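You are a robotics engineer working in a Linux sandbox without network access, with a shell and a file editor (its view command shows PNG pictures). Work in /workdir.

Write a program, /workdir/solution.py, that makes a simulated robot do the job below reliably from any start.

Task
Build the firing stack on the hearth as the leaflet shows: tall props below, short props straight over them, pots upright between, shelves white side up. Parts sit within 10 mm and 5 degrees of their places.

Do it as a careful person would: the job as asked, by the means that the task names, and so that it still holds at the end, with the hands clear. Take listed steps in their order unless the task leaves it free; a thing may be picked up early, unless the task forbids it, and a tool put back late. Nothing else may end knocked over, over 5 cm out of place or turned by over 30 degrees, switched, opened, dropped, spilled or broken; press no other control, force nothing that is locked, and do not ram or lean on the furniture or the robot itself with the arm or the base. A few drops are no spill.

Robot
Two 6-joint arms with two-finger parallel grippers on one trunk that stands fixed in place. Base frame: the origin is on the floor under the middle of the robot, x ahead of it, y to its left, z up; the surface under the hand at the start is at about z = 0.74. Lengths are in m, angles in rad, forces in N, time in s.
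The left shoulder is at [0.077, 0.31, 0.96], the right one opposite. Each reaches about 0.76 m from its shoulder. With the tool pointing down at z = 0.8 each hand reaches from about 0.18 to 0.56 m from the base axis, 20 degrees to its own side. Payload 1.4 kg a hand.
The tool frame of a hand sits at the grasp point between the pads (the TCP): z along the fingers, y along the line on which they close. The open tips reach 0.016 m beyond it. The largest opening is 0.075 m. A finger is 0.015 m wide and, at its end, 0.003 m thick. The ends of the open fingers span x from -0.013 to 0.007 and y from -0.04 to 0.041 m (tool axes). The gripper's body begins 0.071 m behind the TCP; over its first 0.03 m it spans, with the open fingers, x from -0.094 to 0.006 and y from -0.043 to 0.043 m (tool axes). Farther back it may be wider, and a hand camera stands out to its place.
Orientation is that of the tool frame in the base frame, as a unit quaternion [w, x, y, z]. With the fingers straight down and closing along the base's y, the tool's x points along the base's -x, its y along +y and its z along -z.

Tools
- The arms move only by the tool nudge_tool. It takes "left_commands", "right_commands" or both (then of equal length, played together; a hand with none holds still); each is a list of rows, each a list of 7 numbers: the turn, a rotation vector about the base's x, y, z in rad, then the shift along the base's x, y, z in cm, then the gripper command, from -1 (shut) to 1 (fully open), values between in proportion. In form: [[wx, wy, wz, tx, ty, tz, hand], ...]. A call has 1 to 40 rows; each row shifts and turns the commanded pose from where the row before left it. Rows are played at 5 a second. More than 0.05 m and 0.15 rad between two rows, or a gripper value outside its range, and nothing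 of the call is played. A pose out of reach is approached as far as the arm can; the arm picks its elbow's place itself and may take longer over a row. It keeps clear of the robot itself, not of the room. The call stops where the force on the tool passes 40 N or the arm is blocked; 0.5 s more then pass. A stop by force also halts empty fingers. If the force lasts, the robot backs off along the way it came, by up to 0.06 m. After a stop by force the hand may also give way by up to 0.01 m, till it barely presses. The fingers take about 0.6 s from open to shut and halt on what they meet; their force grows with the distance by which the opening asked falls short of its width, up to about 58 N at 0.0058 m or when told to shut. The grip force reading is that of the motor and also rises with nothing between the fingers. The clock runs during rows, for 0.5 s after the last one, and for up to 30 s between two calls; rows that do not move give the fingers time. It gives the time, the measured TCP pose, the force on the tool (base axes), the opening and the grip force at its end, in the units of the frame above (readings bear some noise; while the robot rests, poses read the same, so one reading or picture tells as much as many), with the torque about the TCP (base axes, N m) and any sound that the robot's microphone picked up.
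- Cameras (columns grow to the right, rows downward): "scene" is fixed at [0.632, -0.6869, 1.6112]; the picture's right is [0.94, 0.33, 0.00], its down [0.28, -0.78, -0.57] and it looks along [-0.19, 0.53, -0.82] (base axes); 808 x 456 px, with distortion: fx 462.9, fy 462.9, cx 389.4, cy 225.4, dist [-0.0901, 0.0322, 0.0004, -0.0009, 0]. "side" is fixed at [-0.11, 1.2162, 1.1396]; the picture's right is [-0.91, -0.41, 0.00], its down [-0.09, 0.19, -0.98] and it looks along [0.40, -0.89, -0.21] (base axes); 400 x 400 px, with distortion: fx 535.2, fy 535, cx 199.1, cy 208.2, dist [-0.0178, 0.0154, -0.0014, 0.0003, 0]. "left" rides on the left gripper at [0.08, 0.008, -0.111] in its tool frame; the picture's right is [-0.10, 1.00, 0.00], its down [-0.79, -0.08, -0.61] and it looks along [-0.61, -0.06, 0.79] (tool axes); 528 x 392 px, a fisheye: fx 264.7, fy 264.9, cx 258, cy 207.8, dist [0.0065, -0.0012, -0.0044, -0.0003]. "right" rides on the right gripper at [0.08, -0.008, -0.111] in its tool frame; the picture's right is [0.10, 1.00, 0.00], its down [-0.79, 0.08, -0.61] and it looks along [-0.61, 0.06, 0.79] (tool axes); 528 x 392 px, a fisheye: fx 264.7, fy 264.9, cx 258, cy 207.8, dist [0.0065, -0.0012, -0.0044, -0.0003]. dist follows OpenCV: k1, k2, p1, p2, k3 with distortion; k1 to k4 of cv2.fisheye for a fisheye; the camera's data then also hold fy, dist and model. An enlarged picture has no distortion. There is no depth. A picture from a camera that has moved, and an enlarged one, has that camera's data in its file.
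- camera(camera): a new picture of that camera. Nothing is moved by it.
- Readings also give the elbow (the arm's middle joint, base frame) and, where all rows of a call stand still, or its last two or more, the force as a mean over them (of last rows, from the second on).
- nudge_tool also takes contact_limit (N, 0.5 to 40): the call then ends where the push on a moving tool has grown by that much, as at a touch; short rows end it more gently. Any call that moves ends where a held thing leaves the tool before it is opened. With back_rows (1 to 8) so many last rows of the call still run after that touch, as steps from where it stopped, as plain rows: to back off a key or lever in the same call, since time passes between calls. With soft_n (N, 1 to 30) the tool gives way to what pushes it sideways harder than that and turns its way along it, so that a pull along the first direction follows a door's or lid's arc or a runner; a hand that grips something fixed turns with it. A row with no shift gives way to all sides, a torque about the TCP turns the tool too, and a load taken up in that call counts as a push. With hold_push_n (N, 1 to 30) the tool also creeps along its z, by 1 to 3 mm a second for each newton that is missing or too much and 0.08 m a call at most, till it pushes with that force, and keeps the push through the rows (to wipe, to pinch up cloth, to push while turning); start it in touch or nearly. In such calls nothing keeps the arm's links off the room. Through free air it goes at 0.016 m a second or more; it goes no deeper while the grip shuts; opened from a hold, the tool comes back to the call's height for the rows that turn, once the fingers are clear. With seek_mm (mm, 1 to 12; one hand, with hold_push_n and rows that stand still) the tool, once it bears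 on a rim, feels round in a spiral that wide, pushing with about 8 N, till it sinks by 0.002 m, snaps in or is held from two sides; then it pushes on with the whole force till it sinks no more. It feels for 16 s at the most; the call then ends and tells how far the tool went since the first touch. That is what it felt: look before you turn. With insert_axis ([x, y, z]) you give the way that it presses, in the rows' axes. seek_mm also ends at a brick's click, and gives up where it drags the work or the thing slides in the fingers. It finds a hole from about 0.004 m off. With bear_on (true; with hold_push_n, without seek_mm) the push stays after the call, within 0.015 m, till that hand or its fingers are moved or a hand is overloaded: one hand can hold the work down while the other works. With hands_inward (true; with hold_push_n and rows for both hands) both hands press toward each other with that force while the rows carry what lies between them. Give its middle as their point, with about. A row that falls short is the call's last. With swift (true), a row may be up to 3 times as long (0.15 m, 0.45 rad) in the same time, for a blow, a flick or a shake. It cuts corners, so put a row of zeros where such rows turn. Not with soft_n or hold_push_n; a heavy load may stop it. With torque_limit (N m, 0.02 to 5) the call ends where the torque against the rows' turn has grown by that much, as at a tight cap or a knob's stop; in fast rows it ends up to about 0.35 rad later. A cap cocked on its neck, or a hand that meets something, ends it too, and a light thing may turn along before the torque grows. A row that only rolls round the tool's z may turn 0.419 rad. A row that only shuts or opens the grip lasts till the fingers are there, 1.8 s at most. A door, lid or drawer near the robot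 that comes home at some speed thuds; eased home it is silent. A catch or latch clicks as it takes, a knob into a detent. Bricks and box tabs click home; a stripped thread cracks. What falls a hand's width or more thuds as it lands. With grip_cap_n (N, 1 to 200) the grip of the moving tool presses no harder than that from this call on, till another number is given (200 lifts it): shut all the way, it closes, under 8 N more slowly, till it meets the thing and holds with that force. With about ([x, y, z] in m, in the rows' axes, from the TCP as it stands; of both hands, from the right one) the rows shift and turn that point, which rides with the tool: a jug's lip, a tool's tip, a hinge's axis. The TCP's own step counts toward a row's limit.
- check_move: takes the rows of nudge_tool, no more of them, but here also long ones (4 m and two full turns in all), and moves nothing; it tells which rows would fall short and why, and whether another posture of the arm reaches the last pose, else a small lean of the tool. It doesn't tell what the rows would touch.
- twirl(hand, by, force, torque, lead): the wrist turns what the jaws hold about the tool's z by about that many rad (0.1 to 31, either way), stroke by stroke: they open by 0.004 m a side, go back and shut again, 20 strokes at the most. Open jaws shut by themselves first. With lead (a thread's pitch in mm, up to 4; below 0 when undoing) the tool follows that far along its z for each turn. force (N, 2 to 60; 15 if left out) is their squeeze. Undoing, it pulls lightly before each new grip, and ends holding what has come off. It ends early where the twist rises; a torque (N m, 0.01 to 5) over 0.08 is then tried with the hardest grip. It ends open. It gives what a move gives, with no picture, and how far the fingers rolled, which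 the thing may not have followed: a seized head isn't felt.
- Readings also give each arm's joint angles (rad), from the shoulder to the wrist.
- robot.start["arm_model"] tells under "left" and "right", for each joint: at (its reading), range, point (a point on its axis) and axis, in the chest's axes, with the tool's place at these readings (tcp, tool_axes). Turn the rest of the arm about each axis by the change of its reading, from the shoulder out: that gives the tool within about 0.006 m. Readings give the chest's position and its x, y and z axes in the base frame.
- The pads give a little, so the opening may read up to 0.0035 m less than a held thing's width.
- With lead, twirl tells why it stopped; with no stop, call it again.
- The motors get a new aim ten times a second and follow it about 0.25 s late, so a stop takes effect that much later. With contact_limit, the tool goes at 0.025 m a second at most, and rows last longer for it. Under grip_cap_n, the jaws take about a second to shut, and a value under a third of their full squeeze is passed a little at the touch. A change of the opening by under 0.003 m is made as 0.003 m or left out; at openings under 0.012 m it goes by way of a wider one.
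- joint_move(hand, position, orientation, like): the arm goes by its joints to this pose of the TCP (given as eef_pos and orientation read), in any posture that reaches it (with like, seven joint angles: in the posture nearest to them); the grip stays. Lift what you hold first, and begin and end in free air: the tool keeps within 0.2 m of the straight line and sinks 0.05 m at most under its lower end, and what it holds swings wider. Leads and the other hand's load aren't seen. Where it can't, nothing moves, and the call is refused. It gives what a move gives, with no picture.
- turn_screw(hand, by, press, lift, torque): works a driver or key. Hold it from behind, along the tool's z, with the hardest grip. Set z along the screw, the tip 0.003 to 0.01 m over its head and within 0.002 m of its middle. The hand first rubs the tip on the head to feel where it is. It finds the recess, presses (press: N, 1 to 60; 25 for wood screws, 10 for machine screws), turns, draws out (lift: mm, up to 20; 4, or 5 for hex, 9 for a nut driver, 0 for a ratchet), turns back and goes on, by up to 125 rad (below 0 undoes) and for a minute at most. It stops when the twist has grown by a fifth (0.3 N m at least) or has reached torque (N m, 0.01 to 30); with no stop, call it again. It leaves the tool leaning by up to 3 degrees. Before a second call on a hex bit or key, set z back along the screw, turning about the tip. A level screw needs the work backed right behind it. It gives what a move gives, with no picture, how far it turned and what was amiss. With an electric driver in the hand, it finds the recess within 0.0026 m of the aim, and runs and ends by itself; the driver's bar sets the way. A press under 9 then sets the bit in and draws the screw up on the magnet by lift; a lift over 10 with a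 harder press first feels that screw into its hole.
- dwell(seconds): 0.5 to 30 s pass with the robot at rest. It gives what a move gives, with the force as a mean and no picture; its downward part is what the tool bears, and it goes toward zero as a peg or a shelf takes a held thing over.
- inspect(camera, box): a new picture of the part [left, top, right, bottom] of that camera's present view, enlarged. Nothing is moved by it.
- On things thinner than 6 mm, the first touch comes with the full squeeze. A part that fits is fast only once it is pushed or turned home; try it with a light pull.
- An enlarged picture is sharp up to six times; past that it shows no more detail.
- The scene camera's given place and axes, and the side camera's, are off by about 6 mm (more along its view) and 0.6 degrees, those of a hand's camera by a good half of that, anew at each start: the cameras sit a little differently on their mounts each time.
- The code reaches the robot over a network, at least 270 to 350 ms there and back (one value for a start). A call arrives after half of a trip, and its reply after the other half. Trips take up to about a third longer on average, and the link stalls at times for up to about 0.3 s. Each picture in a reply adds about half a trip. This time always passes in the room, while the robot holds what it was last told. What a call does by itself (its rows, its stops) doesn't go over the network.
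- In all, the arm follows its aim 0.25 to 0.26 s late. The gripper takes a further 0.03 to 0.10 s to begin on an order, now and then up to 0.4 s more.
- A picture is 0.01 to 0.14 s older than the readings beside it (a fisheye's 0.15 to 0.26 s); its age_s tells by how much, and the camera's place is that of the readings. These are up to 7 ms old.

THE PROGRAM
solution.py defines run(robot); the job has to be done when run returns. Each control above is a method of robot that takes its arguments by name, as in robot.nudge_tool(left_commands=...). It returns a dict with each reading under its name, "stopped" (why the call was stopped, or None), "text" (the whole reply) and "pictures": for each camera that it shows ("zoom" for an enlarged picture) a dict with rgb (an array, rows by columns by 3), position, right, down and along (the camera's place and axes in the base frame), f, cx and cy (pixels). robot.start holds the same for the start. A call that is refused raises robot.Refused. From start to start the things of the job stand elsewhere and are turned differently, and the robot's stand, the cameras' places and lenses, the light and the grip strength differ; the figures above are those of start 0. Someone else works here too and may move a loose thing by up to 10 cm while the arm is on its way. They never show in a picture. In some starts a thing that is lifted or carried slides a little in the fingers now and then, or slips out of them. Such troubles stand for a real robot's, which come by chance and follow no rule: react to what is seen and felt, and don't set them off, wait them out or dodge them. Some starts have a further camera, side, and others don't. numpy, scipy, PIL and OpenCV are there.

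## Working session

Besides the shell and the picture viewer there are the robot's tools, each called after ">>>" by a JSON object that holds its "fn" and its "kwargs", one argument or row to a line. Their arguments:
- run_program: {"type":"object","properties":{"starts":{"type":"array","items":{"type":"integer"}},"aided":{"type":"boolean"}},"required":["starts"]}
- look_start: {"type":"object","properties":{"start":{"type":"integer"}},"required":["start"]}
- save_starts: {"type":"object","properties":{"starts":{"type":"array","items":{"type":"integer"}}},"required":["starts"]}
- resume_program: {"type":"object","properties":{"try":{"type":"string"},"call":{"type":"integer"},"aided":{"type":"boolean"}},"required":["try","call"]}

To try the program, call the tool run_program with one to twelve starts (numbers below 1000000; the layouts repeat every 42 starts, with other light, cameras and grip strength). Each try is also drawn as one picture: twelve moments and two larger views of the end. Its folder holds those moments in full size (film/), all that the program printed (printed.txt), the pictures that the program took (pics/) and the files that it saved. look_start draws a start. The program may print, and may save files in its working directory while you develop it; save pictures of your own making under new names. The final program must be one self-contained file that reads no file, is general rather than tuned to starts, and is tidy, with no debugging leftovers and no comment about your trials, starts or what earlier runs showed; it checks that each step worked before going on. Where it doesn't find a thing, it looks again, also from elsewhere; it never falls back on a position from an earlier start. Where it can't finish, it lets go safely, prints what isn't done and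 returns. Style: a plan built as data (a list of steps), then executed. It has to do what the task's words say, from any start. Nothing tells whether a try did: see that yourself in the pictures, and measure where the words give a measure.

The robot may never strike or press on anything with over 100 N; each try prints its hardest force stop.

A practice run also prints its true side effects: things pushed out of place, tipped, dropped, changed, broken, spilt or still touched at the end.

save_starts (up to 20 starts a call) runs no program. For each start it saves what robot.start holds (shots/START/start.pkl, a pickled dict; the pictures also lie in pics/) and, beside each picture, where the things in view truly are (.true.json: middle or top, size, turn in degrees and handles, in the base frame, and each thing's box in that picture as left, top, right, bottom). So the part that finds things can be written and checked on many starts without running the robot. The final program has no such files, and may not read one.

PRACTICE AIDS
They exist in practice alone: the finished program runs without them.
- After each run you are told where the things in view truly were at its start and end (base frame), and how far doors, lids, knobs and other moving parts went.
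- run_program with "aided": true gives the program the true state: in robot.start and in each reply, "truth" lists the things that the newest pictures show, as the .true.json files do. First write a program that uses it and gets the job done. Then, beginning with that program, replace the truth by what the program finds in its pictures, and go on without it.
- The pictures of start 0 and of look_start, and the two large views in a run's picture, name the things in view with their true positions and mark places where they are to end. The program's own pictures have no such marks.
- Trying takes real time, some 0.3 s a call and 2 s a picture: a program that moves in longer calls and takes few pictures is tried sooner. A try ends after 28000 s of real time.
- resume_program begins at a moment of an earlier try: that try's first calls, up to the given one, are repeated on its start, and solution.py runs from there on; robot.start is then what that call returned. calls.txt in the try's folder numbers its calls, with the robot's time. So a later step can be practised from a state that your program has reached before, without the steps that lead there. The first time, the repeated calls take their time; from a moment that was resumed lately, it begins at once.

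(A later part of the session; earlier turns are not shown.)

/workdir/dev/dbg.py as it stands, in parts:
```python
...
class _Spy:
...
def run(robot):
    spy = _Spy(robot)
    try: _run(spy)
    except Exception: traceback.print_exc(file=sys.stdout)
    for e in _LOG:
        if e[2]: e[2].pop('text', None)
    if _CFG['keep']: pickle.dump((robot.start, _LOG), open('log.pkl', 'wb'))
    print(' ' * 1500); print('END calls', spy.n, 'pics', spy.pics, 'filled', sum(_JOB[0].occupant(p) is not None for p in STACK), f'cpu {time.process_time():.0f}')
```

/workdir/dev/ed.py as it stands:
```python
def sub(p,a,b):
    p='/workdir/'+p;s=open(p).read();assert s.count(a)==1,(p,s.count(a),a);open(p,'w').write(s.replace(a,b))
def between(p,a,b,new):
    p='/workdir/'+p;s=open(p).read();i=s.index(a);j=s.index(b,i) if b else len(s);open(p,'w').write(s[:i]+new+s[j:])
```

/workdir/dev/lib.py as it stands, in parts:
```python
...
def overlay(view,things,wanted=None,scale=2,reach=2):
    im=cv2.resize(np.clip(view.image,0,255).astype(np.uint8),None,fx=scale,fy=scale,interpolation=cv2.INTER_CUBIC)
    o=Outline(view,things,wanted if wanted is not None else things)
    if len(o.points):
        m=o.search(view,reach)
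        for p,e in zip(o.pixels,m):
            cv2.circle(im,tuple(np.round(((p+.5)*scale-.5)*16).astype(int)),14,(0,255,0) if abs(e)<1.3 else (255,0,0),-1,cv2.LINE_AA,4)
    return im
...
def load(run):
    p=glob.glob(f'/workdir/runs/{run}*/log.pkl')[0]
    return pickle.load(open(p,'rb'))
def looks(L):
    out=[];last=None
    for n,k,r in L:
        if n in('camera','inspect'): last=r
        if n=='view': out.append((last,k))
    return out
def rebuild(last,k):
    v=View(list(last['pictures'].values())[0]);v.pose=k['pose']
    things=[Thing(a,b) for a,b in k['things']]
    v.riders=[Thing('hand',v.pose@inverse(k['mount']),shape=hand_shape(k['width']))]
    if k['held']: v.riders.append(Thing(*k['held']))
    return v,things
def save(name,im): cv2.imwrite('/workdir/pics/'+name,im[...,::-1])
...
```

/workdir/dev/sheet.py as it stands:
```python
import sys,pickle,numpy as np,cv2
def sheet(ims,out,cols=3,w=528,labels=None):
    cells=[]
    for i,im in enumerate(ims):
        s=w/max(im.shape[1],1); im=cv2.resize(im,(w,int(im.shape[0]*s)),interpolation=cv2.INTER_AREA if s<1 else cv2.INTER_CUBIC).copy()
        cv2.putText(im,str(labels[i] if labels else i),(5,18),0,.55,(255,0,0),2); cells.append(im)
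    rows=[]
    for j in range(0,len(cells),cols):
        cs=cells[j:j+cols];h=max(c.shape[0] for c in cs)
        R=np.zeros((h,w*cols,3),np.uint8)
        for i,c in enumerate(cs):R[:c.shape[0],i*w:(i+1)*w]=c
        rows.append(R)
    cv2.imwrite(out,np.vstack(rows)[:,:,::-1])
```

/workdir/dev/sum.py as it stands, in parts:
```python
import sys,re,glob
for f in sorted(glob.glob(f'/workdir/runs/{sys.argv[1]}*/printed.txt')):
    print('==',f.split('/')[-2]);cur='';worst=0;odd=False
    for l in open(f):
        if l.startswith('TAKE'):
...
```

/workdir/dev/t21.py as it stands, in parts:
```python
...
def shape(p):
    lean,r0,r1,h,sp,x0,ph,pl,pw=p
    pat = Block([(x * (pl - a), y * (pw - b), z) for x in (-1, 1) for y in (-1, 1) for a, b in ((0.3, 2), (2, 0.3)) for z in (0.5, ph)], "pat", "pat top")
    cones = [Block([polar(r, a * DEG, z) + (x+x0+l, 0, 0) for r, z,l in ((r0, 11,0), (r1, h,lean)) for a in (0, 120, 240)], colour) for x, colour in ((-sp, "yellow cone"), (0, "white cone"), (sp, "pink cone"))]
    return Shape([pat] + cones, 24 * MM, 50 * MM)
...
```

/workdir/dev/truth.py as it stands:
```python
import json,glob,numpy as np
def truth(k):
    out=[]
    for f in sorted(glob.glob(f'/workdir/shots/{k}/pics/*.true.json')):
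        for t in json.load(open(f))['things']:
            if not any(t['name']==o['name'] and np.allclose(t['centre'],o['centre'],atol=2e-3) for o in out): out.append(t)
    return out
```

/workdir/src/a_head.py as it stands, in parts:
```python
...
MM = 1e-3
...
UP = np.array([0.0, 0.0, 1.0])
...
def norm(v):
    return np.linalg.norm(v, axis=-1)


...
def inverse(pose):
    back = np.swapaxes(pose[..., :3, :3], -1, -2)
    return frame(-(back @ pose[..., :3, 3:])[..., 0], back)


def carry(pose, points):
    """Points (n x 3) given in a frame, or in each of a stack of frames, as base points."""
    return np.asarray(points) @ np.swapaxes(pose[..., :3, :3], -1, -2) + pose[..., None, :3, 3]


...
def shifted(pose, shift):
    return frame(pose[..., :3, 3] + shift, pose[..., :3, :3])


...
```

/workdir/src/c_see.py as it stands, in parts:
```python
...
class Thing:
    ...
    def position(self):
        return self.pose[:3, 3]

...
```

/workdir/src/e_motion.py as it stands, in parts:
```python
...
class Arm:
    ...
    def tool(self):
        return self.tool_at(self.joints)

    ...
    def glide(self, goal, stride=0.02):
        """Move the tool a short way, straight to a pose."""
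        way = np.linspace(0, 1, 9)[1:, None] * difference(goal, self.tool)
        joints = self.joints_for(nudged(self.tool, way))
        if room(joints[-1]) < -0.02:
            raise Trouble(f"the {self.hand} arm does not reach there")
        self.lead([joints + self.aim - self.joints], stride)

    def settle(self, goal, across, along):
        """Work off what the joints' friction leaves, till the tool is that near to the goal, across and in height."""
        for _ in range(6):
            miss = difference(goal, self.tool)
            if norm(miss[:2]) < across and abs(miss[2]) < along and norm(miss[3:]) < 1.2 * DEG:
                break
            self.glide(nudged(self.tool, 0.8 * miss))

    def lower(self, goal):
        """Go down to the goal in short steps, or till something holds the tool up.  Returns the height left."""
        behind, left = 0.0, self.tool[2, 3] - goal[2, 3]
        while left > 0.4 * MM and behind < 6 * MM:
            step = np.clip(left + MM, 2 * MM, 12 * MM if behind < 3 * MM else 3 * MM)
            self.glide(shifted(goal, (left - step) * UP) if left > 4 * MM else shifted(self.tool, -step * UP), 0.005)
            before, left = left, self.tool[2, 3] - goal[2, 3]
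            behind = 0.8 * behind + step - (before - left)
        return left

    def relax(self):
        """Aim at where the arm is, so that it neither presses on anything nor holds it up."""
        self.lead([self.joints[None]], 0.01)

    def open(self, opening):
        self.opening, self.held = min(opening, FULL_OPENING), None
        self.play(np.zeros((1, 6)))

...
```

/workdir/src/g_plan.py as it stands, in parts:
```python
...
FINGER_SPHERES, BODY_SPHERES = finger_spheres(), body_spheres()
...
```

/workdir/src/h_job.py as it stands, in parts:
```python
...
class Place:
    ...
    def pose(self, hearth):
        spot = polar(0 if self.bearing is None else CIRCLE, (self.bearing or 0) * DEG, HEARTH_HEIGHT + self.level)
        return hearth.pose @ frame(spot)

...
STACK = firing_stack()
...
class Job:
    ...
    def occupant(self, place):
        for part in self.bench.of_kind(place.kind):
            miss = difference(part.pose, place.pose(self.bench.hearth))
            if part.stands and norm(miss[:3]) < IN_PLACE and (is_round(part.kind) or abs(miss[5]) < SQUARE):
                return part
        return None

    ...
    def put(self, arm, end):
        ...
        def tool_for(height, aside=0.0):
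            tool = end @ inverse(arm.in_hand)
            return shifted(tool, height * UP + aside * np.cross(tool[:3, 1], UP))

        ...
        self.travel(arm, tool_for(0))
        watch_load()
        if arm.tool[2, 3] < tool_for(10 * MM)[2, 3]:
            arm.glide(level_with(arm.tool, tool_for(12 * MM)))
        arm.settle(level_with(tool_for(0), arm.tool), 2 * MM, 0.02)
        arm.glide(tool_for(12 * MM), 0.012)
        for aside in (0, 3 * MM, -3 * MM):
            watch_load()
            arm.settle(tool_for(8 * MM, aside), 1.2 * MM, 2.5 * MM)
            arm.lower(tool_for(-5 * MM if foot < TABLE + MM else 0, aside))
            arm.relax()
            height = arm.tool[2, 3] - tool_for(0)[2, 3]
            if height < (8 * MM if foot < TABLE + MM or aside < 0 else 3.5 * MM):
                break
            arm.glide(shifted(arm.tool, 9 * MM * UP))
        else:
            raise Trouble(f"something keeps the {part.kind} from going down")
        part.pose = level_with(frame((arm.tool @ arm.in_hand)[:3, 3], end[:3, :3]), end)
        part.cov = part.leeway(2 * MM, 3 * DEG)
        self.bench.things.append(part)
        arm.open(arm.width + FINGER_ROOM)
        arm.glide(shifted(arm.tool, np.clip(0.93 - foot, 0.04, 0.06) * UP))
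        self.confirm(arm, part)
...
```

```bash
cd /workdir; python3 - <<'E'
import sys; sys.path.insert(0,'dev')
from ed import *
between('src/e_motion.py','    def lower(self, goal):','    def relax(self):','''    def lower(self, goal):
        """Go down to the goal in short steps, or till something holds the tool up."""
        stalled, left = 0.0, self.tool[2, 3] - goal[2, 3]
        while left > 0.5 * MM and stalled < (4 * MM if left < 2.5 * MM else 12 * MM):
            step = np.clip(left / 2, 2 * MM, 4 * MM if stalled else 12 * MM)
            self.glide(shifted(goal, (left - step) * UP), 0.005)
            before, left = left, self.tool[2, 3] - goal[2, 3]
            stalled = 0.0 if before - left > 0.6 * step else stalled + step - (before - left)

''')
sub('src/h_job.py','arm.settle(tool_for(8 * MM, aside), 1.2 * MM, 2.5 * MM)','arm.settle(tool_for(12 * MM, aside), 1.2 * MM, 5 * MM)')
sub('src/h_job.py','arm.glide(shifted(arm.tool, 9 * MM * UP))','arm.glide(shifted(arm.tool, 14 * MM * UP))')
E
sed -n '/def lower/,/def open/p' src/e_motion.py; dev/build.sh dev/dbg.py
```

```text
    def lower(self, goal):
        """Go down to the goal in short steps, or till something holds the tool up."""
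        stalled, left = 0.0, self.tool[2, 3] - goal[2, 3]
        while left > 0.5 * MM and stalled < (4 * MM if left < 2.5 * MM else 12 * MM):
            step = np.clip(left / 2, 2 * MM, 4 * MM if stalled else 12 * MM)
            self.glide(shifted(goal, (left - step) * UP), 0.005)
            before, left = left, self.tool[2, 3] - goal[2, 3]
            stalled = 0.0 if before - left > 0.6 * step else stalled + step - (before - left)

    def relax(self):
        """Aim at where the arm is, so that it neither presses on anything nor holds it up."""
        self.lead([self.joints[None]], 0.01)

    def open(self, opening):
1881 solution.py
```

>>> {"fn": "run_program", "kwargs": {
  "starts": [11,12,13,14],
  "aided": true
}}

```text
start 11: the program ran to its end; ended at 1013 s after 477 calls; force stops 0; side effects: none; picture: runs/016_start11/film.png
truly, at the start (base frame, m): tall kiln prop middle [0.38, 0.153, 0.777], turned 54.0 degrees; raw blue beaker middle [0.392, -0.216, 0.77], turned -37.0 degrees; tall kiln prop middle [0.348, 0.267, 0.777], turned -142.0 degrees; raw blue beaker middle [0.347, 0.069, 0.77], turned 86.0 degrees; tall kiln prop middle [0.488, 0.411, 0.777], turned -77.0 degrees; raw blue beaker middle [0.346, -0.293, 0.77], turned -31.0 degrees; kiln shelf middle [0.546, 0.233, 0.759], turned -61.0 degrees; short kiln prop middle [0.379, 0.203, 0.762], turned -64.0 degrees; raw pink bowl middle [0.393, 0.436, 0.756], turned -128.0 degrees; short kiln prop middle [0.408, -0.038, 0.762], turned 20.0 degrees; raw pink bowl middle [0.63, 0.408, 0.756], turned -107.0 degrees; short kiln prop middle [0.352, -0.138, 0.762], turned -67.0 degrees; raw pink bowl middle [0.496, -0.406, 0.756], turned -140.0 degrees; kiln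 shelf middle [0.582, -0.146, 0.759], turned -92.0 degrees; raw green vase middle [0.487, -0.3, 0.771], turned -113.0 degrees; cone pack middle [0.535, 0.536, 0.765], turned 74.0 degrees
truly, at the end (base frame, m): tall kiln prop middle [0.462, 0.097, 0.817], turned 85.0 degrees; raw blue beaker middle [0.519, 0.004, 0.81], turned -48.0 degrees; tall kiln prop middle [0.462, 0.003, 0.817], turned -163.0 degrees; raw blue beaker middle [0.518, 0.096, 0.81], turned 66.0 degrees; tall kiln prop middle [0.544, 0.049, 0.817], turned -117.0 degrees; raw blue beaker middle [0.438, 0.051, 0.81], turned 79.0 degrees; kiln shelf middle [0.489, 0.048, 0.86], turned -61.0 degrees; short kiln prop middle [0.462, 0.096, 0.887], turned -74.0 degrees; raw pink bowl middle [0.436, 0.048, 0.881], turned 124.0 degrees; short kiln prop middle [0.542, 0.048, 0.887], turned 10.0 degrees; raw pink bowl middle [0.518, 0.096, 0.881], turned -136.0 degrees; short kiln prop middle [0.461, 0.003, 0.887], turned -58.0 degrees; raw pink bowl middle [0.518, 0.004, 0.881], turned -99.0 degrees; kiln shelf middle [0.489, 0.049, 0.915], turned -82.0 degrees; raw green vase middle [0.49, -0.004, 0.951], turned -81.0 degrees; cone pack middle [0.489, 0.101, 0.945], turned 0.0 degrees
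 0.8 0.3] w56.8 g0.1 
   #471 t996 r glide n5 cmd [-0.1 -0.1 39.9] did [ 1.2  0.9 44.3] at [478.8   2.5 987.8] lag [-1.1 -0.8 -4.4] F [-0.9 -0.7 -1.7] w56.8 g0.0 
   look109 r [727 545] corr [-0.5  1.   0.8  0.2 -0.2  0.1] 
   confirm vase [146  86] rel [ -0.9 -54.1 180. ] err[-0.9 -0.1  0. ] tilt 0.0/0
DONE vase off [-1.  -0.1  0.  -0.   0.   0. ]
   #473 t1000 r follow n8 cmd [-90.7  37.1  86.3] did [-89.8  32.4  84.4] at [ 388.7   35.9 1072.9] lag [ 0.3  0.7 -2.1] F [2.7 2.2 2.6] w56.8 g0.0 
   look110 r [577 446] corr [-0.6  0.6 -0.7 -0.2  0.2  0.4] 
   #475 t1005 r follow n15 cmd [ 65.6 -70.8  -0.8] did [ 64.  -66.5  -0.5] at [ 451.9  -30.1 1071.8] lag [ 0.  -1.9 -1. ] F [-0.5 -1.  -0.3] w56.8 g0.1 
   look111 r [587 464] corr [-0.4  0.8 -1.5 -0.1  0.1 -0.1] 
   #477 t1012 r follow n29 cmd [-222.2 -495.1  -69.2] did [-214.  -471.9  -67. ] at [ 237.8 -501.6 1003.8] lag [-0.9  1.1  0.8] F [1.2 0.2 0.3] w56.8 g0.1 
The firing stack is built.
                                                                                                                                                                                                                                                                                                                                                                                                                                                                                                                                                                                                                                                                                                                                                                                                                                                                                                                                                                                                                                                                                                                                                                                                                                                                                                                                                                                                                                                                                                  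                                                          
END calls 477 pics 144 filled 16 cpu 124

start 12: the program ran to its end; ended at 863 s after 444 calls; force stops 0; side effects: none; picture: runs/016_start12/film.png
truly, at the start (base frame, m): tall kiln prop middle [0.44, 0.181, 0.777], turned 3.0 degrees; raw blue beaker middle [0.552, -0.223, 0.77], turned 162.0 degrees; tall kiln prop middle [0.456, 0.282, 0.777], turned -63.0 degrees; raw blue beaker middle [0.473, -0.206, 0.77], turned 147.0 degrees; tall kiln prop middle [0.481, 0.391, 0.777], turned 102.0 degrees; raw blue beaker middle [0.477, -0.352, 0.77], turned 47.0 degrees; kiln shelf middle [0.6, 0.333, 0.759], turned -94.0 degrees; short kiln prop middle [0.383, 0.239, 0.762], turned 50.0 degrees; raw pink bowl middle [0.406, 0.446, 0.756], turned 71.0 degrees; short kiln prop middle [0.375, 0.021, 0.762], turned 69.0 degrees; raw pink bowl middle [0.528, 0.508, 0.756], turned -79.0 degrees; short kiln prop middle [0.456, -0.02, 0.762], turned 119.0 degrees; raw pink bowl middle [0.588, -0.351, 0.756], turned -169.0 degrees; kiln shelf middle [0.611, -0.081, 0.759], turned -91.0 degrees; raw green vase middle [0.393, -0.224, 0.771], turned -43.0 degrees; cone pack middle [0.584, 0.489, 0.765], turned 78.0 degrees
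truly, at the end (base frame, m): tall kiln prop middle [0.593, 0.1, 0.817], turned 23.0 degrees; raw blue beaker middle [0.568, 0.054, 0.81], turned 143.0 degrees; tall kiln prop middle [0.513, 0.146, 0.817], turned -74.0 degrees; raw blue beaker middle [0.569, 0.147, 0.81], turned -143.0 degrees; tall kiln prop middle [0.512, 0.053, 0.817], turned 62.0 degrees; raw blue beaker middle [0.486, 0.101, 0.81], turned 57.0 degrees; kiln shelf middle [0.539, 0.1, 0.86], turned -135.0 degrees; short kiln prop middle [0.512, 0.146, 0.887], turned 39.0 degrees; raw pink bowl middle [0.486, 0.098, 0.881], turned -38.0 degrees; short kiln prop middle [0.514, 0.052, 0.887], turned 91.0 degrees; raw pink bowl middle [0.568, 0.145, 0.881], turned -99.0 degrees; short kiln prop middle [0.594, 0.1, 0.887], turned 120.0 degrees; raw pink bowl middle [0.569, 0.056, 0.881], turned -159.0 degrees; kiln shelf middle [0.539, 0.101, 0.915], turned -91.0 degrees; raw green vase middle [0.54, 0.046, 0.951], turned -13.0 degrees; cone pack middle [0.54, 0.152, 0.945], turned -1.0 degrees
.5 -1.3  0.9] w58.4 g0.2 
   #438 t849 l glide n5 cmd [-0.1  0.7 40. ] did [ 0.3  0.4 44.1] at [529.   38.  986.5] lag [-0.8 -0.2 -3.6] F [-1.8  0.3 -1. ] w58.4 g0.1 
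   look94 l [615 439] corr [ 0.5  0.2 -0.6  0.1 -0.1 -0.1] 
   confirm vase [143 100] rel [ -0.8 -53.8 180. ] err[-0.8  0.2  0. ] tilt 0.0/0
DONE vase off [-0.9  0.2  0.   0.   0.  -0. ]
   #440 t852 l follow n8 cmd [-30.9  84.4  65.6] did [-30.8  81.8  68.5] at [ 498.6  120.1 1054.5] lag [-0.9 -0.2 -2.2] F [ 0.1 -0.1 -0.3] w58.4 g0.1 
   look95 l [596 469] corr [-0.6 -0.4 -0.   0.   0.1 -0. ] 
   #442 t857 l follow n15 cmd [-52.4 -54.3  20.4] did [-53.3 -52.   16.7] at [ 444.8   67.8 1071.2] lag [-0.4 -0.7  1.2] F [-0.6 -0.7 -1.2] w58.4 g0.1 
   look96 l [611 486] corr [ 1.8  2.  -0.2 -0.2  0.   0.4] 
   #444 t863 l follow n23 cmd [-215.2  449.8  -69.3] did [-210.7  437.7  -66.3] at [ 235.5  507.  1004.9] lag [ 0.1 -0.6 -1.2] F [0.6 1.1 0.4] w58.4 g0.1 
The firing stack is built.
                                                                                                                                                                                                                                                                                                                                                                                                                                                                                                                                                                                                                                                                                                                                                                                                                                                                                                                                                                                                                                                                                                                                                                                                                                                                                                                                                                                                                                                                                                                                                            
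END calls 444 pics 129 filled 16 cpu 73

start 13: the program ran to its end; ended at 936 s after 481 calls; force stops 0; side effects: none; picture: runs/016_start13/film.png
truly, at the start (base frame, m): tall kiln prop middle [0.31, 0.089, 0.777], turned 57.0 degrees; raw blue beaker middle [0.301, -0.326, 0.77], turned 175.0 degrees; tall kiln prop middle [0.32, 0.257, 0.777], turned 167.0 degrees; raw blue beaker middle [0.345, -0.159, 0.77], turned 7.0 degrees; tall kiln prop middle [0.292, 0.374, 0.777], turned -93.0 degrees; raw blue beaker middle [0.522, -0.442, 0.77], turned -46.0 degrees; kiln shelf middle [0.448, 0.244, 0.759], turned -95.0 degrees; short kiln prop middle [0.278, 0.192, 0.762], turned -134.0 degrees; raw pink bowl middle [0.372, 0.414, 0.756], turned -64.0 degrees; short kiln prop middle [0.345, -0.032, 0.762], turned -37.0 degrees; raw pink bowl middle [0.455, 0.413, 0.756], turned -146.0 degrees; short kiln prop middle [0.28, 0.018, 0.762], turned -22.0 degrees; raw pink bowl middle [0.664, -0.28, 0.756], turned 0.0 degrees; kiln shelf middle [0.499, -0.146, 0.759], turned -67.0 degrees; raw green vase middle [0.445, -0.302, 0.771], turned -159.0 degrees; cone pack middle [0.588, 0.245, 0.765], turned 26.0 degrees
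truly, at the end (base frame, m): tall kiln prop middle [0.412, 0.097, 0.817], turned 47.0 degrees; raw blue beaker middle [0.467, 0.005, 0.81], turned -94.0 degrees; tall kiln prop middle [0.493, 0.05, 0.817], turned 180.0 degrees; raw blue beaker middle [0.468, 0.096, 0.81], turned 38.0 degrees; tall kiln prop middle [0.413, 0.002, 0.817], turned 166.0 degrees; raw blue beaker middle [0.386, 0.051, 0.81], turned 64.0 degrees; kiln shelf middle [0.439, 0.049, 0.86], turned -116.0 degrees; short kiln prop middle [0.411, 0.097, 0.887], turned -104.0 degrees; raw pink bowl middle [0.386, 0.05, 0.881], turned -164.0 degrees; short kiln prop middle [0.494, 0.047, 0.887], turned -38.0 degrees; raw pink bowl middle [0.468, 0.095, 0.881], turned 164.0 degrees; short kiln prop middle [0.414, 0.005, 0.887], turned 9.0 degrees; raw pink bowl middle [0.469, 0.004, 0.881], turned 51.0 degrees; kiln shelf middle [0.441, 0.05, 0.915], turned -49.0 degrees; raw green vase middle [0.441, -0.003, 0.951], turned -119.0 degrees; cone pack middle [0.441, 0.102, 0.945], turned 0.0 degrees
.3  0.1 -0.4] w58.1 g0.0 
   #475 t920 r glide n5 cmd [-0.2 -0.5 39.8] did [-1.  -0.5 43.6] at [426.5 -16.8 987. ] lag [ 2.6  0.5 -4.7] F [1.9 1.1 0.2] w58.1 g0.0 
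   look99 r [736 593] corr [ 0.5 -0.1 -0.2  0.1 -0.  -0.1] 
   confirm vase [141  94] rel [  0.4 -52.3 180. ] err[-0.6  0.7  0. ] tilt 0.0/0
DONE vase off [ 0.4  1.7  0.  -0.   0.   0. ]
   #477 t924 r follow n12 cmd [-88.   50.9  89.3] did [-91.2  54.5  83.6] at [ 335.9   37.7 1070.5] lag [ 2.1 -1.8 -0.1] F [1.1 1.2 1.7] w58.1 g0.1 
   look100 r [623 487] corr [ 0.3 -0.3  0.1 -0.1  0.1  0.1] 
   #479 t929 r follow n15 cmd [ 63.7 -37.1 -21.5] did [ 65.4 -38.7 -16.2] at [ 401.3   -1.3 1054.2] lag [ 2.2  0.3 -3.7] F [-1.4 -0.6 -0.6] w58.1 g0.1 
   look101 r [604 501] corr [-1.4  1.1 -0.  -0.  -0.   0.1] 
   #481 t936 r follow n28 cmd [-171.3 -533.1  -42.9] did [-168.  -532.9  -49.1] at [ 232.3 -533.3 1005.1] lag [-3.4  0.4  2.5] F [ 0.1 -0.2  0.6] w58.1 g0.1 
The firing stack is built.
                                                                                                                                                                                                                                                                                                                                                                                                                                                                                                                                                                                                                                                                                                                                                                                                                                                                                                                                                                                                                                                                                                                                                                                                                                                                                                                                                                                                                                                                                                                                                            
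END calls 481 pics 134 filled 16 cpu 97

start 14: the program ran to its end; ended at 902 s after 482 calls; force stops 0; side effects: none; picture: runs/016_start14/film.png
truly, at the start (base frame, m): tall kiln prop middle [0.413, 0.107, 0.777], turned -88.0 degrees; raw blue beaker middle [0.411, 0.039, 0.77], turned -129.0 degrees; tall kiln prop middle [0.462, 0.249, 0.777], turned -96.0 degrees; raw blue beaker middle [0.4, -0.362, 0.77], turned -104.0 degrees; tall kiln prop middle [0.455, 0.311, 0.777], turned 33.0 degrees; raw blue beaker middle [0.435, -0.475, 0.77], turned -87.0 degrees; kiln shelf middle [0.601, 0.18, 0.759], turned -65.0 degrees; short kiln prop middle [0.38, 0.18, 0.762], turned -117.0 degrees; raw pink bowl middle [0.373, 0.474, 0.756], turned 179.0 degrees; short kiln prop middle [0.396, -0.082, 0.762], turned 137.0 degrees; raw pink bowl middle [0.657, 0.38, 0.756], turned 27.0 degrees; short kiln prop middle [0.403, -0.133, 0.762], turned 129.0 degrees; raw pink bowl middle [0.671, -0.47, 0.756], turned -104.0 degrees; kiln shelf middle [0.57, -0.23, 0.759], turned -107.0 degrees; raw green vase middle [0.521, -0.405, 0.771], turned -134.0 degrees; cone pack middle [0.49, 0.422, 0.765], turned -32.0 degrees
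truly, at the end (base frame, m): tall kiln prop middle [0.513, -0.048, 0.817], turned -129.0 degrees; raw blue beaker middle [0.57, 0.048, 0.81], turned -119.0 degrees; tall kiln prop middle [0.512, 0.047, 0.817], turned -116.0 degrees; raw blue beaker middle [0.567, -0.045, 0.81], turned -74.0 degrees; tall kiln prop middle [0.594, 0.0, 0.817], turned 3.0 degrees; raw blue beaker middle [0.486, 0.001, 0.81], turned 32.0 degrees; kiln shelf middle [0.538, -0.002, 0.915], turned -64.0 degrees; short kiln prop middle [0.596, -0.002, 0.887], turned -147.0 degrees; raw pink bowl middle [0.488, -0.002, 0.881], turned 148.0 degrees; short kiln prop middle [0.513, 0.048, 0.887], turned 167.0 degrees; raw pink bowl middle [0.568, 0.045, 0.881], turned -3.0 degrees; short kiln prop middle [0.516, -0.046, 0.887], turned 129.0 degrees; raw pink bowl middle [0.57, -0.045, 0.881], turned -103.0 degrees; kiln shelf middle [0.54, 0.002, 0.86], turned -97.0 degrees; raw green vase middle [0.541, -0.054, 0.951], turned -94.0 degrees; cone pack middle [0.541, 0.054, 0.945], turned 1.0 degrees
[1.6 0.2 0.2] w58.6 g0.1 
   #476 t888 r glide n5 cmd [-0.3 -0.5 39.8] did [-1.2  0.2 43.8] at [515.1 -59.7 988.5] lag [ 2.1 -1.1 -5.6] F [-1.5 -0.7 -0.9] w58.6 g0.1 
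   look94 r [765 587] corr [ 0.1 -0.1  0.1  0.1 -0.1 -0.1] 
   confirm vase [132  88] rel [  0.2 -53.1 180. ] err[-0.8  0.9  0. ] tilt 0.0/0
DONE vase off [ 0.1  0.9  0.  -0.   0.   0. ]
   #478 t891 r follow n8 cmd [-74.5  36.6  83.5] did [-72.9  37.5  77.3] at [ 442.4  -22.3 1066. ] lag [ 0.7 -2.5  0.6] F [0.8 0.8 1.7] w58.6 g0.1 
   look95 r [566 478] corr [ 0.2  0.9 -0.4  0.   0.   0.2] 
   #480 t895 r follow n10 cmd [ 25.8 -44.3   0.9] did [ 25.5 -43.6   5.7] at [ 467.9  -65.1 1071.4] lag [ 0.7 -0.3 -4.8] F [-0.4  0.4 -0.3] w58.6 g0.1 
   look96 r [532 430] corr [-0.5  2.1  0.3  0.1 -0.2  0.3] 
   #482 t902 r follow n26 cmd [-247.9 -463.6  -67.1] did [-244.  -459.9  -69.7] at [ 223.4 -523.2 1002.1] lag [-1.7  1.   1.8] F [ 0.4 -0.5 -0.7] w58.6 g0.2 
The firing stack is built.
                                                                                                                                                                                                                                                                                                                                                                                                                                                                                                                                                                                                                                                                                                                                                                                                                                                                                                                                                                                                                                                                                                                                                                                                                                                                                                                                                                                                                                                                                                                                                            
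END calls 482 pics 129 filled 16 cpu 82
```

```bash
cd /workdir; python3 - <<'E'
import sys; sys.path.insert(0,'dev')
from ed import *
sub('dev/dbg.py',"    spy = _Spy(robot)\n","    spy = _Spy(robot); out = sys.stdout; sys.stdout = open('log.txt', 'w', buffering=1)\n")
sub('dev/dbg.py',"    print(' ' * 1500); print('END calls', spy.n, 'pics', spy.pics, 'filled', sum(_JOB[0].occupant(p) is not None for p in STACK), f'cpu {time.process_time():.0f}')",
"    end = ('END calls', spy.n, 'pics', spy.pics, 'filled', sum(_JOB[0].occupant(p) is not None for p in STACK), f'cpu {time.process_time():.0f}')\n    print(*end); sys.stdout.close(); sys.stdout = out; print(*end)")
sub('dev/sum.py',"""glob.glob(f'/workdir/runs/{sys.argv[1]}*/printed.txt')):""","""glob.glob(f'/workdir/runs/{sys.argv[1]}*/printed.txt')):
    g=glob.glob(f.replace('printed.txt','**/log.txt'),recursive=True)
    name=f.split('/')[-2];f=g[0] if g else f""")
sub('dev/sum.py',"f.split('/')[-2]);cur","name);cur")
E
python3 dev/sum.py 016; ls runs/016_start11; du -sh runs; df -h /workdir | tail -1
```

```text
== 016_start11
  > FORGET short prop [401.5 -28.4 762.5] err[ 0.3 -0.4  0.5] tilt 0.0/0
  > set a short prop at 0 degrees, 85 mm over the hearth: the fingers were held up on their way round the short prop
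  > SEARCH ['short prop'] cpu 52
  > FOUND cpu 67 ('short prop', [401.0, -28.0, 763.0], 'err[0.  0.4 0.5] tilt 0.0/0', '')
  > FOUND cpu 67
  > FOUND cpu 67
  > FORGET short prop [401.6 -28.6 762.5] err[ 0.3 -0.5  0.5] tilt 0.0/0
  > set a short prop at 0 degrees, 85 mm over the hearth: the fingers were held up on their way round the short prop
  > SEARCH ['short prop'] cpu 68
  > FOUND cpu 81 ('short prop', [401.0, -28.0, 762.0], 'err[ 0.2 -0.2  0.5] tilt 0.0/0', '')
  > FOUND cpu 81
  > FOUND cpu 82
  > FORGET short prop [401.6 -28.2 762.5] err[ 0.4 -0.2  0.5] tilt 0.0/0
  > set a short prop at 0 degrees, 85 mm over the hearth: the fingers were held up on their way round the short prop
  > SEARCH ['short prop'] cpu 82
  > FOUND cpu 97 ('short prop', [401.0, -28.0, 762.0], 'err[0.  0.1 0.5] tilt 0.0/0', '')
  > FOUND cpu 97
  > FOUND cpu 97
     DONE cone pack off [-0.4 -3.5  0.   0.   0.   0.3]
   END calls 477 pics 144 filled 16 cpu 124 worst 3.5
== 016_start12
     DONE bowl off [ 3.4  3.4  0.  -0.   0.  -0. ]
   END calls 444 pics 129 filled 16 cpu 73 worst 4.8
== 016_start13
  > FORGET tall prop [329.9 -21.4 777.5] err[  27.3 -100.     0.5] tilt 0.0/0
  > set a bowl at 300 degrees, 85 mm over the hearth: the right hand has lost the bowl
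  > SEARCH ['bowl'] cpu 66
  > FOUND cpu 80 ('bowl', [623.0, -347.0, 756.0], 'err[-0.2  1.7  0. ] tilt 0.0/0', '')
  > FOUND cpu 80
  > FOUND cpu 80
   END calls 481 pics 134 filled 16 cpu 97 worst 2.6
== 016_start14
     shelf right load slid [ 0.9  0.4 -0.9  0.1 -3.2  0.1] err[-1.2 -0.8  0. ] tilt 3.4/4
     DONE bowl off [ 4.2  2.   0.  -0.   0.  -0. ]
     DONE bowl off [ 3.3 -1.8  0.  -0.   0.  -0. ]
   END calls 482 pics 129 filled 16 cpu 82 worst 4.7
calls.txt
film
film.png
log.pkl
pics
printed.txt
solution.py
2.4G	runs
/dev/vda        252G  4.0G   78G   5% /
```

```bash
cd /workdir; grep -v '^\s*$' runs/016_start11/printed.txt | cut -c1-220 | grep -n -B12 -A3 "^FORGET short" | head -70
```

```text
242-DONE shelf off [-0.9 -1.4  0.  -0.   0.  -0. ]
243-TAKE short prop right pitch 42/42 tilt 0/0 cost 4.1 at [401.1 -27.7 740. ] cpu 52
244-   #203 t417 l follow n23 cmd [-253.6  418.3   77.2] did [-249.8  430.5   84.1] at [ 229.7  542.5 1015.6] lag [-1.   0.4 -2.6] F [0.5 0.1 0.2] w68.6 g0.2 
245-   #204 t423 r follow n26 cmd [ 165.3  494.7 -140.3] did [ 159.5  467.9 -145.6] at [397.8 -31.8 863.1] lag [ 0.1  0.3 -2.1] F [ 0.4  0.  -0.1] w55.9 g0.0 
246-   #205 t425 r open n2 cmd [0. 0. 0.] did [-0.2 -0.2 -0.4] at [397.6 -32.  862.7] lag [0.2 0.2 0.4] F [ 0.7  0.1 -0.2] w37.8 g0.0 
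247-   look48 r [994 758] corr [ 1.8 -0.8  2.2  0.  -0.2 -0.4] 
248-   confirm short prop [91 63] rel [-81.7 -88.3  -0. ] err[ 0.3 -0.3  0.5] tilt 0.0/0
249-   #207 t427 r settle n2 cmd [-0.9  0.6 -0.2] did [-2.6  0.4 -1. ] at [396.9 -32.3 863.3] lag [1.9 0.3 1.4] F [-0.6 -0.7 -0.2] w37.8 g0.1 
250-   #208 t429 r settle n2 cmd [1.2 0.2 0.7] did [1.7 0.1 0.3] at [398.6 -32.2 863.6] lag [1.3 0.4 1.8] F [-1.5 -0.1  0. ] w37.8 g0.1 
251-   #209 t432 r glide n14 cmd [ -0.5  -0.5 -90.5] did [  0.1   0.9 -76.9] at [398.7 -31.3 786.7] lag [  1.5  -0.  -11.7] F [-7.1 -4.8 11.6] w37.8 g0.0 
252-   look49 r [673 515] corr [ 0.2  0.6  1.9 -0.1 -0.2  0.2] 
253-   #211 t435 r relax n3 cmd [-1.4  0.2 11.8] did [0.  0.4 1.2] at [399.1 -30.2 789.2] lag [-0.  -0.4 -1.2] F [-1.1 -0.5  3. ] w37.8 g0.1 
254:FORGET short prop [401.5 -28.4 762.5] err[ 0.3 -0.4  0.5] tilt 0.0/0
255-set a short prop at 0 degrees, 85 mm over the hearth: the fingers were held up on their way round the short prop
256-SEARCH ['short prop'] cpu 52
257-   #212 t441 r follow n23 cmd [  8.7   5.4 119.3] did [  7.    8.2 129.6] at [406.1 -22.  918.8] lag [ 2.2 -2.4  0.4] F [-1.3  0.1 -0.2] w37.8 g0.1 
--
264-FOUND cpu 67
265-FOUND cpu 67
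266-TAKE short prop right pitch 42/42 tilt 0/0 cost 4.5 at [401.3 -27.6 740. ] cpu 67
267-   #218 t469 r follow n15 cmd [  1.3  13.5 -47.8] did [ -1.2  16.5 -63.5] at [397.  -29.6 857.5] lag [ 1.1 -1.8  3.5] F [ 1.8 -0.1 -0.1] w37.8 g0.0 
268-   #219 t470 r open n2 cmd [0. 0. 0.] did [0.2 0.1 0.8] at [397.1 -29.5 858.3] lag [-0.2 -0.1 -0.8] F [ 0.5  0.6 -0.4] w37.8 g0.0 
269-   look53 r [959 727] corr [-0.6  0.8  0.5 -0.1 -0.1  0.2] 
270-   confirm short prop [95 66] rel [-81.7 -88.4   0. ] err[ 0.3 -0.4  0.5] tilt 0.0/0
271-   #221 t472 r settle n2 cmd [ 1.4 -2.9  0.1] did [ 0.1 -3.1 -1.1] at [396.7 -31.8 857.5] lag [1.1 0.2 0.3] F [ 0.3  0.8 -0.2] w37.8 g0.0 
272-   #222 t474 r settle n2 cmd [ 1.3 -0.4  1. ] did [ 0.8 -0.7  0.8] at [397.5 -32.5 858.2] lag [1.6 0.6 0.4] F [ 0.3  0.  -0.2] w37.8 g0.0 
273-   #223 t477 r glide n13 cmd [  0.1  -0.6 -84.6] did [  2.6   0.4 -71.6] at [400.2 -32.1 786.6] lag [ -0.3   0.5 -12.1] F [-5.9 -4.4  9. ] w37.8 g0.1 
274-   look54 r [671 513] corr [ 0.4 -0.1  1.7 -0.2 -0.2  0.1] 
275-   #225 t479 r relax n3 cmd [ 0.3 -0.4 12.5] did [-1.8 -1.3 -0.1] at [399.  -33.3 787.6] lag [1.8 1.3 0.1] F [ 1.1  0.  -0.5] w37.8 g0.0 
276:FORGET short prop [401.6 -28.6 762.5] err[ 0.3 -0.5  0.5] tilt 0.0/0
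277-set a short prop at 0 degrees, 85 mm over the hearth: the fingers were held up on their way round the short prop
278-SEARCH ['short prop'] cpu 68
279-   #226 t485 r follow n21 cmd [-53.9  30.2 111.6] did [-51.2  27.6 124.9] at [347.7  -5.6 912.5] lag [ 0.5  1.6 -2.9] F [-0.4 -0.2 -0.7] w37.8 g0.1 
--
284-   look57 r [839 699] corr [ 0.5 -0.5 -0.  -0.   0.  -0.2] 
285-FOUND cpu 81 ('short prop', [401.0, -28.0, 762.0], 'err[ 0.2 -0.2  0.5] tilt 0.0/0', '')
286-FOUND cpu 81
287-FOUND cpu 82
288-TAKE short prop right pitch 42/42 tilt 0/0 cost 3.8 at [401.4 -28.2 740. ] cpu 82
289-   #232 t512 r follow n14 cmd [  3.9  11.6 -48.4] did [  3.1  12.8 -59.2] at [398.5 -31.7 862.4] lag [-0.3 -0.3 -1.4] F [0.9 0.4 0.2] w37.8 g0.0 
290-   #233 t513 r open n2 cmd [0. 0. 0.] did [-0.1  0.1  0. ] at [398.4 -31.6 862.4] lag [ 0.1 -0.1 -0. ] F [ 0.2 -0.3  0. ] w37.8 g0.0 
291-   look58 r [987 742] corr [ 0.3  0.1  0.7 -0.1 -0.2  0. ] 
292-   confirm short prop [91 67] rel [-81.7 -88.2   0. ] err[ 0.3 -0.2  0.5] tilt 0.0/0
293-   #235 t518 r glide n13 cmd [ -1.4  -1.5 -89.6] did [  0.7  -0.2 -75.8] at [399.6 -31.7 787.1] lag [ -1.1  -0.4 -13.1] F [-6.8 -5.8 12.3] w37.6 g0.2 
294-   look59 r [669 519] corr [ 0.1  0.1  1.4 -0.2 -0.1  0.2] 
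295-   #237 t520 r relax n4 cmd [ 1.2  0.5 13.4] did [-0.3  0.5  0.9] at [399.5 -30.9 788.8] lag [ 0.3 -0.5 -0.9] F [-1.6 -0.8  2.6] w37.8 g0.0 
296:FORGET short prop [401.6 -28.2 762.5] err[ 0.4 -0.2  0.5] tilt 0.0/0
297-set a short prop at 0 degrees, 85 mm over the hearth: the fingers were held up on their way round the short prop
298-SEARCH ['short prop'] cpu 82
299-   #238 t525 r follow n21 cmd [-32.5  22.6 117.3] did [-32.7  20.4 124.1] at [366.7 -10.5 912.9] lag [1.2 0.1 2.4] F [-1.4 -1.  -1.4] w37.8 g0.0 
```

```bash
cd /workdir; grep -v '^\s*$' runs/016_start13/printed.txt | cut -c1-220 | grep -n -B14 -A14 "has lost" | head -70; grep -v '^\s*$' runs/016_start14/printed.txt | cut -c1-200 | grep -B16 "DONE bowl off \[ 4.2"
```

```text
368-   look67 l [1042  837] corr [-0.4 -1.  -0.3 -0.1  0.1 -0.1] 
369-   confirm bowl [137 109] rel [ 28.6  44.7 125. ] err[ 0.6 -0.3  0. ] tilt 0.0/0
370-DONE bowl off [ 1.6 -2.1  0.   0.  -0.  -0. ]
371-TAKE bowl right pitch 36/36 tilt 0/0 cost 0.9 at [ 654.8 -288.3  740. ] cpu 65
372-   #308 t599 l follow n22 cmd [-225.4  423.5   58. ] did [-226.   426.5   59.7] at [ 227.4  515.  1003.4] lag [0.5 0.3 3.9] F [0.6 1.1 1.2] w59.2 g0.0 
373-   #309 t605 r follow n25 cmd [ 421.   244.7 -150.5] did [ 417.5  246.2 -142.3] at [ 649.  -288.6  862.1] lag [ 1.   0.4 -5.5] F [-0.2  0.9  0.3] w36.7 g0.0 
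374-   #310 t606 r open n2 cmd [0. 0. 0.] did [0. 0. 0.] at [ 649.  -288.6  862.1] lag [0. 0. 0.] F [ 1.  -0.8  0.1] w60.8 g0.0 
375-   look68 r [134 105] corr [-0.6 -2.1 -0.6 -0.1  0.  -0.1] 
376-   confirm bowl [134 105] rel [ 222.7 -327.5    0. ] err[-1.3  2.5  0. ] tilt 0.0/0
377-   #312 t608 r settle n2 cmd [1.3 1.6 0. ] did [ 0.5  1.2 -3.5] at [ 649.2 -288.6  858.1] lag [0.9 0.3 3.5] F [-2.7 -0.2 -0.5] w60.8 g0.1 
378-   #313 t612 r glide n13 cmd [  2.1   0.5 -88.8] did [  3.6   1.7 -83.1] at [ 652.8 -287.   775. ] lag [-0.8 -0.6 -2. ] F [0.4 0.6 0.5] w60.8 g0.1 
379-   look69 r [0 0] corr [0. 0. 0. 0. 0. 0.] 
380-   #315 t614 r settle n2 cmd [-1.9 -0.8 -6.8] did [-1.9 -0.1 -8.5] at [ 650.8 -287.   766.5] lag [-0.7 -1.3 -0.2] F [1.  0.3 0.5] w60.8 g0.1 
381-   #316 t619 r shut n4 cmd [0. 0. 0.] did [-1.3 -0.8 -4.1] at [ 649.5 -287.8  762.4] lag [-2.  -0.5  0.5] F [-0.1  0.  -0.1] w0.0 g41.2 
382:set a bowl at 300 degrees, 85 mm over the hearth: the right hand has lost the bowl
383-SEARCH ['bowl'] cpu 66
384-   #317 t622 r follow n13 cmd [-77.5  62.  163.8] did [-78.1  63.3 159.8] at [ 571.4 -224.5  922.2] lag [ 2.4 -0.4  8.3] F [-0.6 -0.3  0.3] w60.5 g0.0 
385-   look70 r [0 0] corr [0. 0. 0. 0. 0. 0.] 
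386-   #319 t626 r follow n10 cmd [  7.  -54.4 -21.7] did [  7.8 -54.7 -20.5] at [ 579.2 -279.2  901.7] lag [-1.  -1.5 -1.2] F [1.3 0.3 0.9] w60.5 g0.1 
387-   look71 r [0 0] corr [0. 0. 0. 0. 0. 0.] 
388-   #321 t629 r follow n11 cmd [  5.8 -44.3  -1.2] did [  7.7 -45.6   2.9] at [ 586.9 -324.8  904.6] lag [-0.  -0.  -4.1] F [-2.3 -0.2  0. ] w60.5 g0.1 
389-   look72 r [597 473] corr [-1.5  0.5  0.7 -0.1  0.   0.1] 
390-FOUND cpu 80 ('bowl', [623.0, -347.0, 756.0], 'err[-0.2  1.7  0. ] tilt 0.0/0', '')
391-FOUND cpu 80
392-FOUND cpu 80
393-TAKE bowl right pitch 30/30 tilt 0/0 cost 0.7 at [ 623.3 -346.8  740. ] cpu 80
394-   #323 t648 r follow n17 cmd [ 35.  -23.7 -87.2] did [ 32.5 -22.7 -88.7] at [ 618.7 -346.9  816.1] lag [0.6 2.4 0.8] F [-0.7  0.6  0.3] w60.5 g0.1 
395-   #324 t649 r open n2 cmd [0. 0. 0.] did [0. 0. 0.] at [ 618.7 -346.9  816.1] lag [0. 0. 0.] F [-0.8 -0.2  0. ] w60.5 g0.1 
396-   look73 r [161 121] corr [ 0.6 -2.5  0.1 -0.  -0.2 -0.2] 
   #348 t666 r settle n2 cmd [-2.2 -0.7 -0. ] did [-2.8 -1.3 -1.1] at [545.3 -51.8 954.3] lag [0.5 0.6 1.1] F [3.2 1.4 1. ] w45.6 g12.1 
   #349 t668 r glide n8 cmd [  0.4   1.2 -51.4] did [  1.9   2.6 -43.9] at [547.2 -49.3 910.3] lag [-1.2 -1.4 -6.3] F [ 0.  -0.5  0.4] w45.6 g12.3 
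   look71 r [733 579] corr [-0.2  0.2  0.8  0.1  0.1  0.1] LOW ('beaker', (37, 13))
   load slid [ 0.5  0.4 -0.   0.2 -0.   0. ] err[-1.7  0.1  1.1] tilt 1.1/1
   #352 t671 r settle n2 cmd [-1.8 -2.1 -6.5] did [-2.9 -2.1 -6.2] at [544.1 -51.2 904.8] lag [-0.  -1.5 -6.4] F [-0.1 -0.3 -0.7] w45.6 g12.3 
   #353 t673 r lower n4 cmd [ 0.8 -0.6 -6.9] did [ 0.9 -0.2 -4.9] at [545.  -51.4 899.8] lag [-0.2 -1.9 -8.3] F [-0.2 -0.2  0. ] w45.6 g12.7 
   #354 t674 r lower n3 cmd [-0.1 -0.4 -4.5] did [-0.1 -0.1 -5.4] at [544.9 -51.5 894.4] lag [-0.2 -2.2 -7.3] F [ 0.  -0.3  0.1] w45.6 g12.3 
   #355 t675 r lower n2 cmd [-0.  -0.3 -2. ] did [ 0.4 -1.2 -1.7] at [545.3 -52.7 892.7] lag [-0.6 -1.3 -7.6] F [ 0.1 -0.4  0. ] w45.6 g12.3 
   #356 t676 r lower n2 cmd [-0.4  1.  -2. ] did [ 1.3  2.  -0.3] at [546.6 -50.7 892.5] lag [-2.4 -2.4 -9.4] F [1.9 1.1 0.7] w45.6 g12.0 
   #357 t678 r lower n2 cmd [-1.7 -1.  -2.1] did [1.  0.6 0.2] at [547.5 -50.1 892.7] lag [ -5.1  -4.1 -11.6] F [0.6 0.9 2.1] w45.6 g12.2 
   #358 t679 r lower n3 cmd [-2.7 -1.7 -2.1] did [-0.8  0.1 -1.4] at [546.7 -50.  891.3] lag [ -6.9  -5.9 -12. ] F [-3.2 -1.7 -0.2] w45.6 g12.2 
   #359 t681 r relax n3 cmd [4.7 4.6 8.8] did [ 0.2 -0.3  2. ] at [546.9 -50.2 893.3] lag [-2.4 -0.9 -5.7] F [ 0.3  0.  -0.2] w45.6 g12.7 
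   #360 t682 r open n2 cmd [0. 0. 0.] did [-0.7  0.5 -0.2] at [546.1 -49.7 893.1] lag [ 0.5 -0.2 -1.8] F [ 0.4 -0.1 -0.2] w58.6 g0.0 
   #361 t684 r glide n6 cmd [ 0.3 -0.5 60.2] did [-2.4  0.4 52.6] at [543.8 -49.3 945.7] lag [ 3.  -0.6  5.6] F [-0.4 -0.3 -1.2] w58.6 g0.0 
   look72 r [798 635] corr [ 0.7 -0.3 -1.  -0.   0.1 -0.1] LOW ('beaker', (32, 12))
   confirm bowl [127  87] rel [ 31.3 -44.7 125. ] err[1.3 0.3 0. ] tilt 0.0/0
DONE bowl off [ 4.2  2.   0.  -0.   0.  -0. ]
```

```bash
cd /workdir/dev; cat lib.py ov.py | head -90
```

```text
import sys,os,glob,pickle,json,time
sys.path.insert(0,'/workdir/dev')
from truth import truth
from sheet import sheet
for _f in sorted(glob.glob('/workdir/src/*.py'),key=lambda f:os.path.basename(f).replace('_',' ')):
    exec(compile(open(_f).read(),_f,'exec'),globals())
np.set_printoptions(precision=4,suppress=True,linewidth=170)
KIND={'tall kiln prop':'tall prop','short kiln prop':'short prop','raw blue beaker':'beaker','raw pink bowl':'bowl','kiln shelf':'shelf','raw green vase':'vase','cone pack':'cone pack'}
def true_things(T,s=0.0004):
    return [Thing(KIND[t['name']],upright([*t['centre'][:2],t['foot_top_z'][0]],t['yaw']*DEG),spread(s,s,1e-5,1e-5,1e-5,0.01)) for t in T]
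def add_hand(view,hand,opening=0.075):
    sgn=1 if hand=='left' else -1
    R=np.array([[-0.0975*sgn,0.9952,0],[0,0,0],[-0.609,-0.06*sgn,0.7908]]);R[1]=np.cross(R[2],R[0])
    M=frame([0.08,0.008*sgn,-0.111],Rotation.from_matrix(R.T).as_matrix())
    t=Thing('hand',view.pose@inverse(M),shape=hand_shape(opening));view.riders.append(t);return t
def overlay(view,things,wanted=None,scale=2,reach=2):
    im=cv2.resize(np.clip(view.image,0,255).astype(np.uint8),None,fx=scale,fy=scale,interpolation=cv2.INTER_CUBIC)
    o=Outline(view,things,wanted if wanted is not None else things)
    if len(o.points):
        m=o.search(view,reach)
        for p,e in zip(o.pixels,m):
            cv2.circle(im,tuple(np.round(((p+.5)*scale-.5)*16).astype(int)),14,(0,255,0) if abs(e)<1.3 else (255,0,0),-1,cv2.LINE_AA,4)
    return im
def start(k): return pickle.load(open(f'/workdir/shots/{k}/start.pkl','rb'))

class Replay:
    def __init__(s,k): s.start=start(k);s.next=None
    def camera(s,camera): return s.next

def load(run):
    p=glob.glob(f'/workdir/runs/{run}*/log.pkl')[0]
    return pickle.load(open(p,'rb'))
def looks(L):
    out=[];last=None
    for n,k,r in L:
        if n in('camera','inspect'): last=r
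        if n=='view': out.append((last,k))
    return out
def rebuild(last,k):
    v=View(list(last['pictures'].values())[0]);v.pose=k['pose']
    things=[Thing(a,b) for a,b in k['things']]
    v.riders=[Thing('hand',v.pose@inverse(k['mount']),shape=hand_shape(k['width']))]
    if k['held']: v.riders.append(Thing(*k['held']))
    return v,things
def save(name,im): cv2.imwrite('/workdir/pics/'+name,im[...,::-1])
def zooms(L):
    """(plain picture, view record, zoom picture, in_hand prior, truth)"""
    out=[];cam=None
    for n,k,r in L:
        if n=='camera': cam=r
        if n=='view': rec=k
        if n=='inspect': z=r
        if n=='zoom': out.append((cam,rec,z,k['in_hand']))
    return out
def zoom_view(cam,rec,z):
    v,things=rebuild(cam,rec);w=View(z['pictures']['zoom']);w.pose=v.pose@inverse(v.given)@w.given;w.riders=v.riders
    return v,w,things
from lib import *
s,L=load(sys.argv[1]);K=looks(L)
ims=[]
for i in map(int,sys.argv[2:]):
    v,things=rebuild(*K[i])
    ims.append(overlay(v,things,[t for t in things]+v.riders[1:],scale=float(os.environ.get("S",1.3))))
while len(ims)%2 and len(ims)>1: ims.append(0*ims[0])
save('ov.png',np.vstack([np.hstack(ims[i:i+2]) for i in range(0,len(ims),2)]))
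```

```bash
cd /workdir/dev; cat > t30.py <<'E'
from lib import *
s,L=load('016_start11');K=looks(L)
last,k=K[49];v,things=rebuild(last,k)
T=v.pose@inverse(k['mount']);print(T)
H=[t for t in things if t.kind=='hearth'][0];print(H.position)
sp=np.vstack([FINGER_SPHERES,BODY_SPHERES]);P=carry(T,sp[:,:3]+np.outer(sp[:,4],(0,1,0))*k['width']/2)
for t in things:
    if t.kind=='leaflet':continue
    top=t.position[2]+t.shape.height
    aside=norm(P[:,:2]-t.position[:2])-t.shape.radius;above=P[:,2]-top
    g=np.hypot(np.maximum(aside,0),np.maximum(above,0))+np.minimum(np.maximum(aside,above),0)-sp[:,3]
    if g.min()<.03: i=g.argmin();print(t.kind,t.position,'gap',g.min()*1e3,'sphere',sp[i]*1e3,P[i])
print(last['right_joint angles'],last['right_elbow'])
im=overlay(v,things,things,scale=2)
save('ov.png',im)
E
python3 t30.py; ls ../runs/016_start11/film
```

```text
[[-0.4667 -0.7723  0.431   0.3989]
 [-0.5745  0.6352  0.5162 -0.0307]
 [-0.6724 -0.0068 -0.7401  0.7887]
 [ 0.      0.      0.      1.    ]]
[0.4832 0.06   0.74  ]
hearth [0.4832 0.06   0.74  ] gap 2.0332852213248085 sphere [   -8.2788     0.        12.         0.     -1000.    ] [ 0.4226 -0.0317  0.7855]
short prop [ 0.3463 -0.128   0.74  ] gap 21.953716155265944 sphere [  88.   -8. -121.   22.    0.] [ 0.3119 -0.1488  0.8191]
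short prop [ 0.4015 -0.0284  0.74  ] gap 6.02074431063283 sphere [    7.     0.    12.     0. -1000.] [ 0.4154 -0.0405  0.7752]
shelf [0.4823 0.0584 0.855 ] gap 22.090220509885626 sphere [  -70.25     0.     -48.       0.   -1000.  ] [ 0.4256 -0.0271  0.8716]
00_0s.png
01_54s.png
02_92s.png
03_121s.png
04_171s.png
05_237s.png
06_335s.png
07_469s.png
08_651s.png
09_767s.png
10_909s.png
11_1013s.pngTraceback (most recent call last):
  File "/workdir/dev/t30.py", line 13, in <module>
    print(last['right_joint angles'],last['right_elbow'])
          ~~~~^^^^^^^^^^^^^^^^^^^^^^
KeyError: 'right_joint angles'
```

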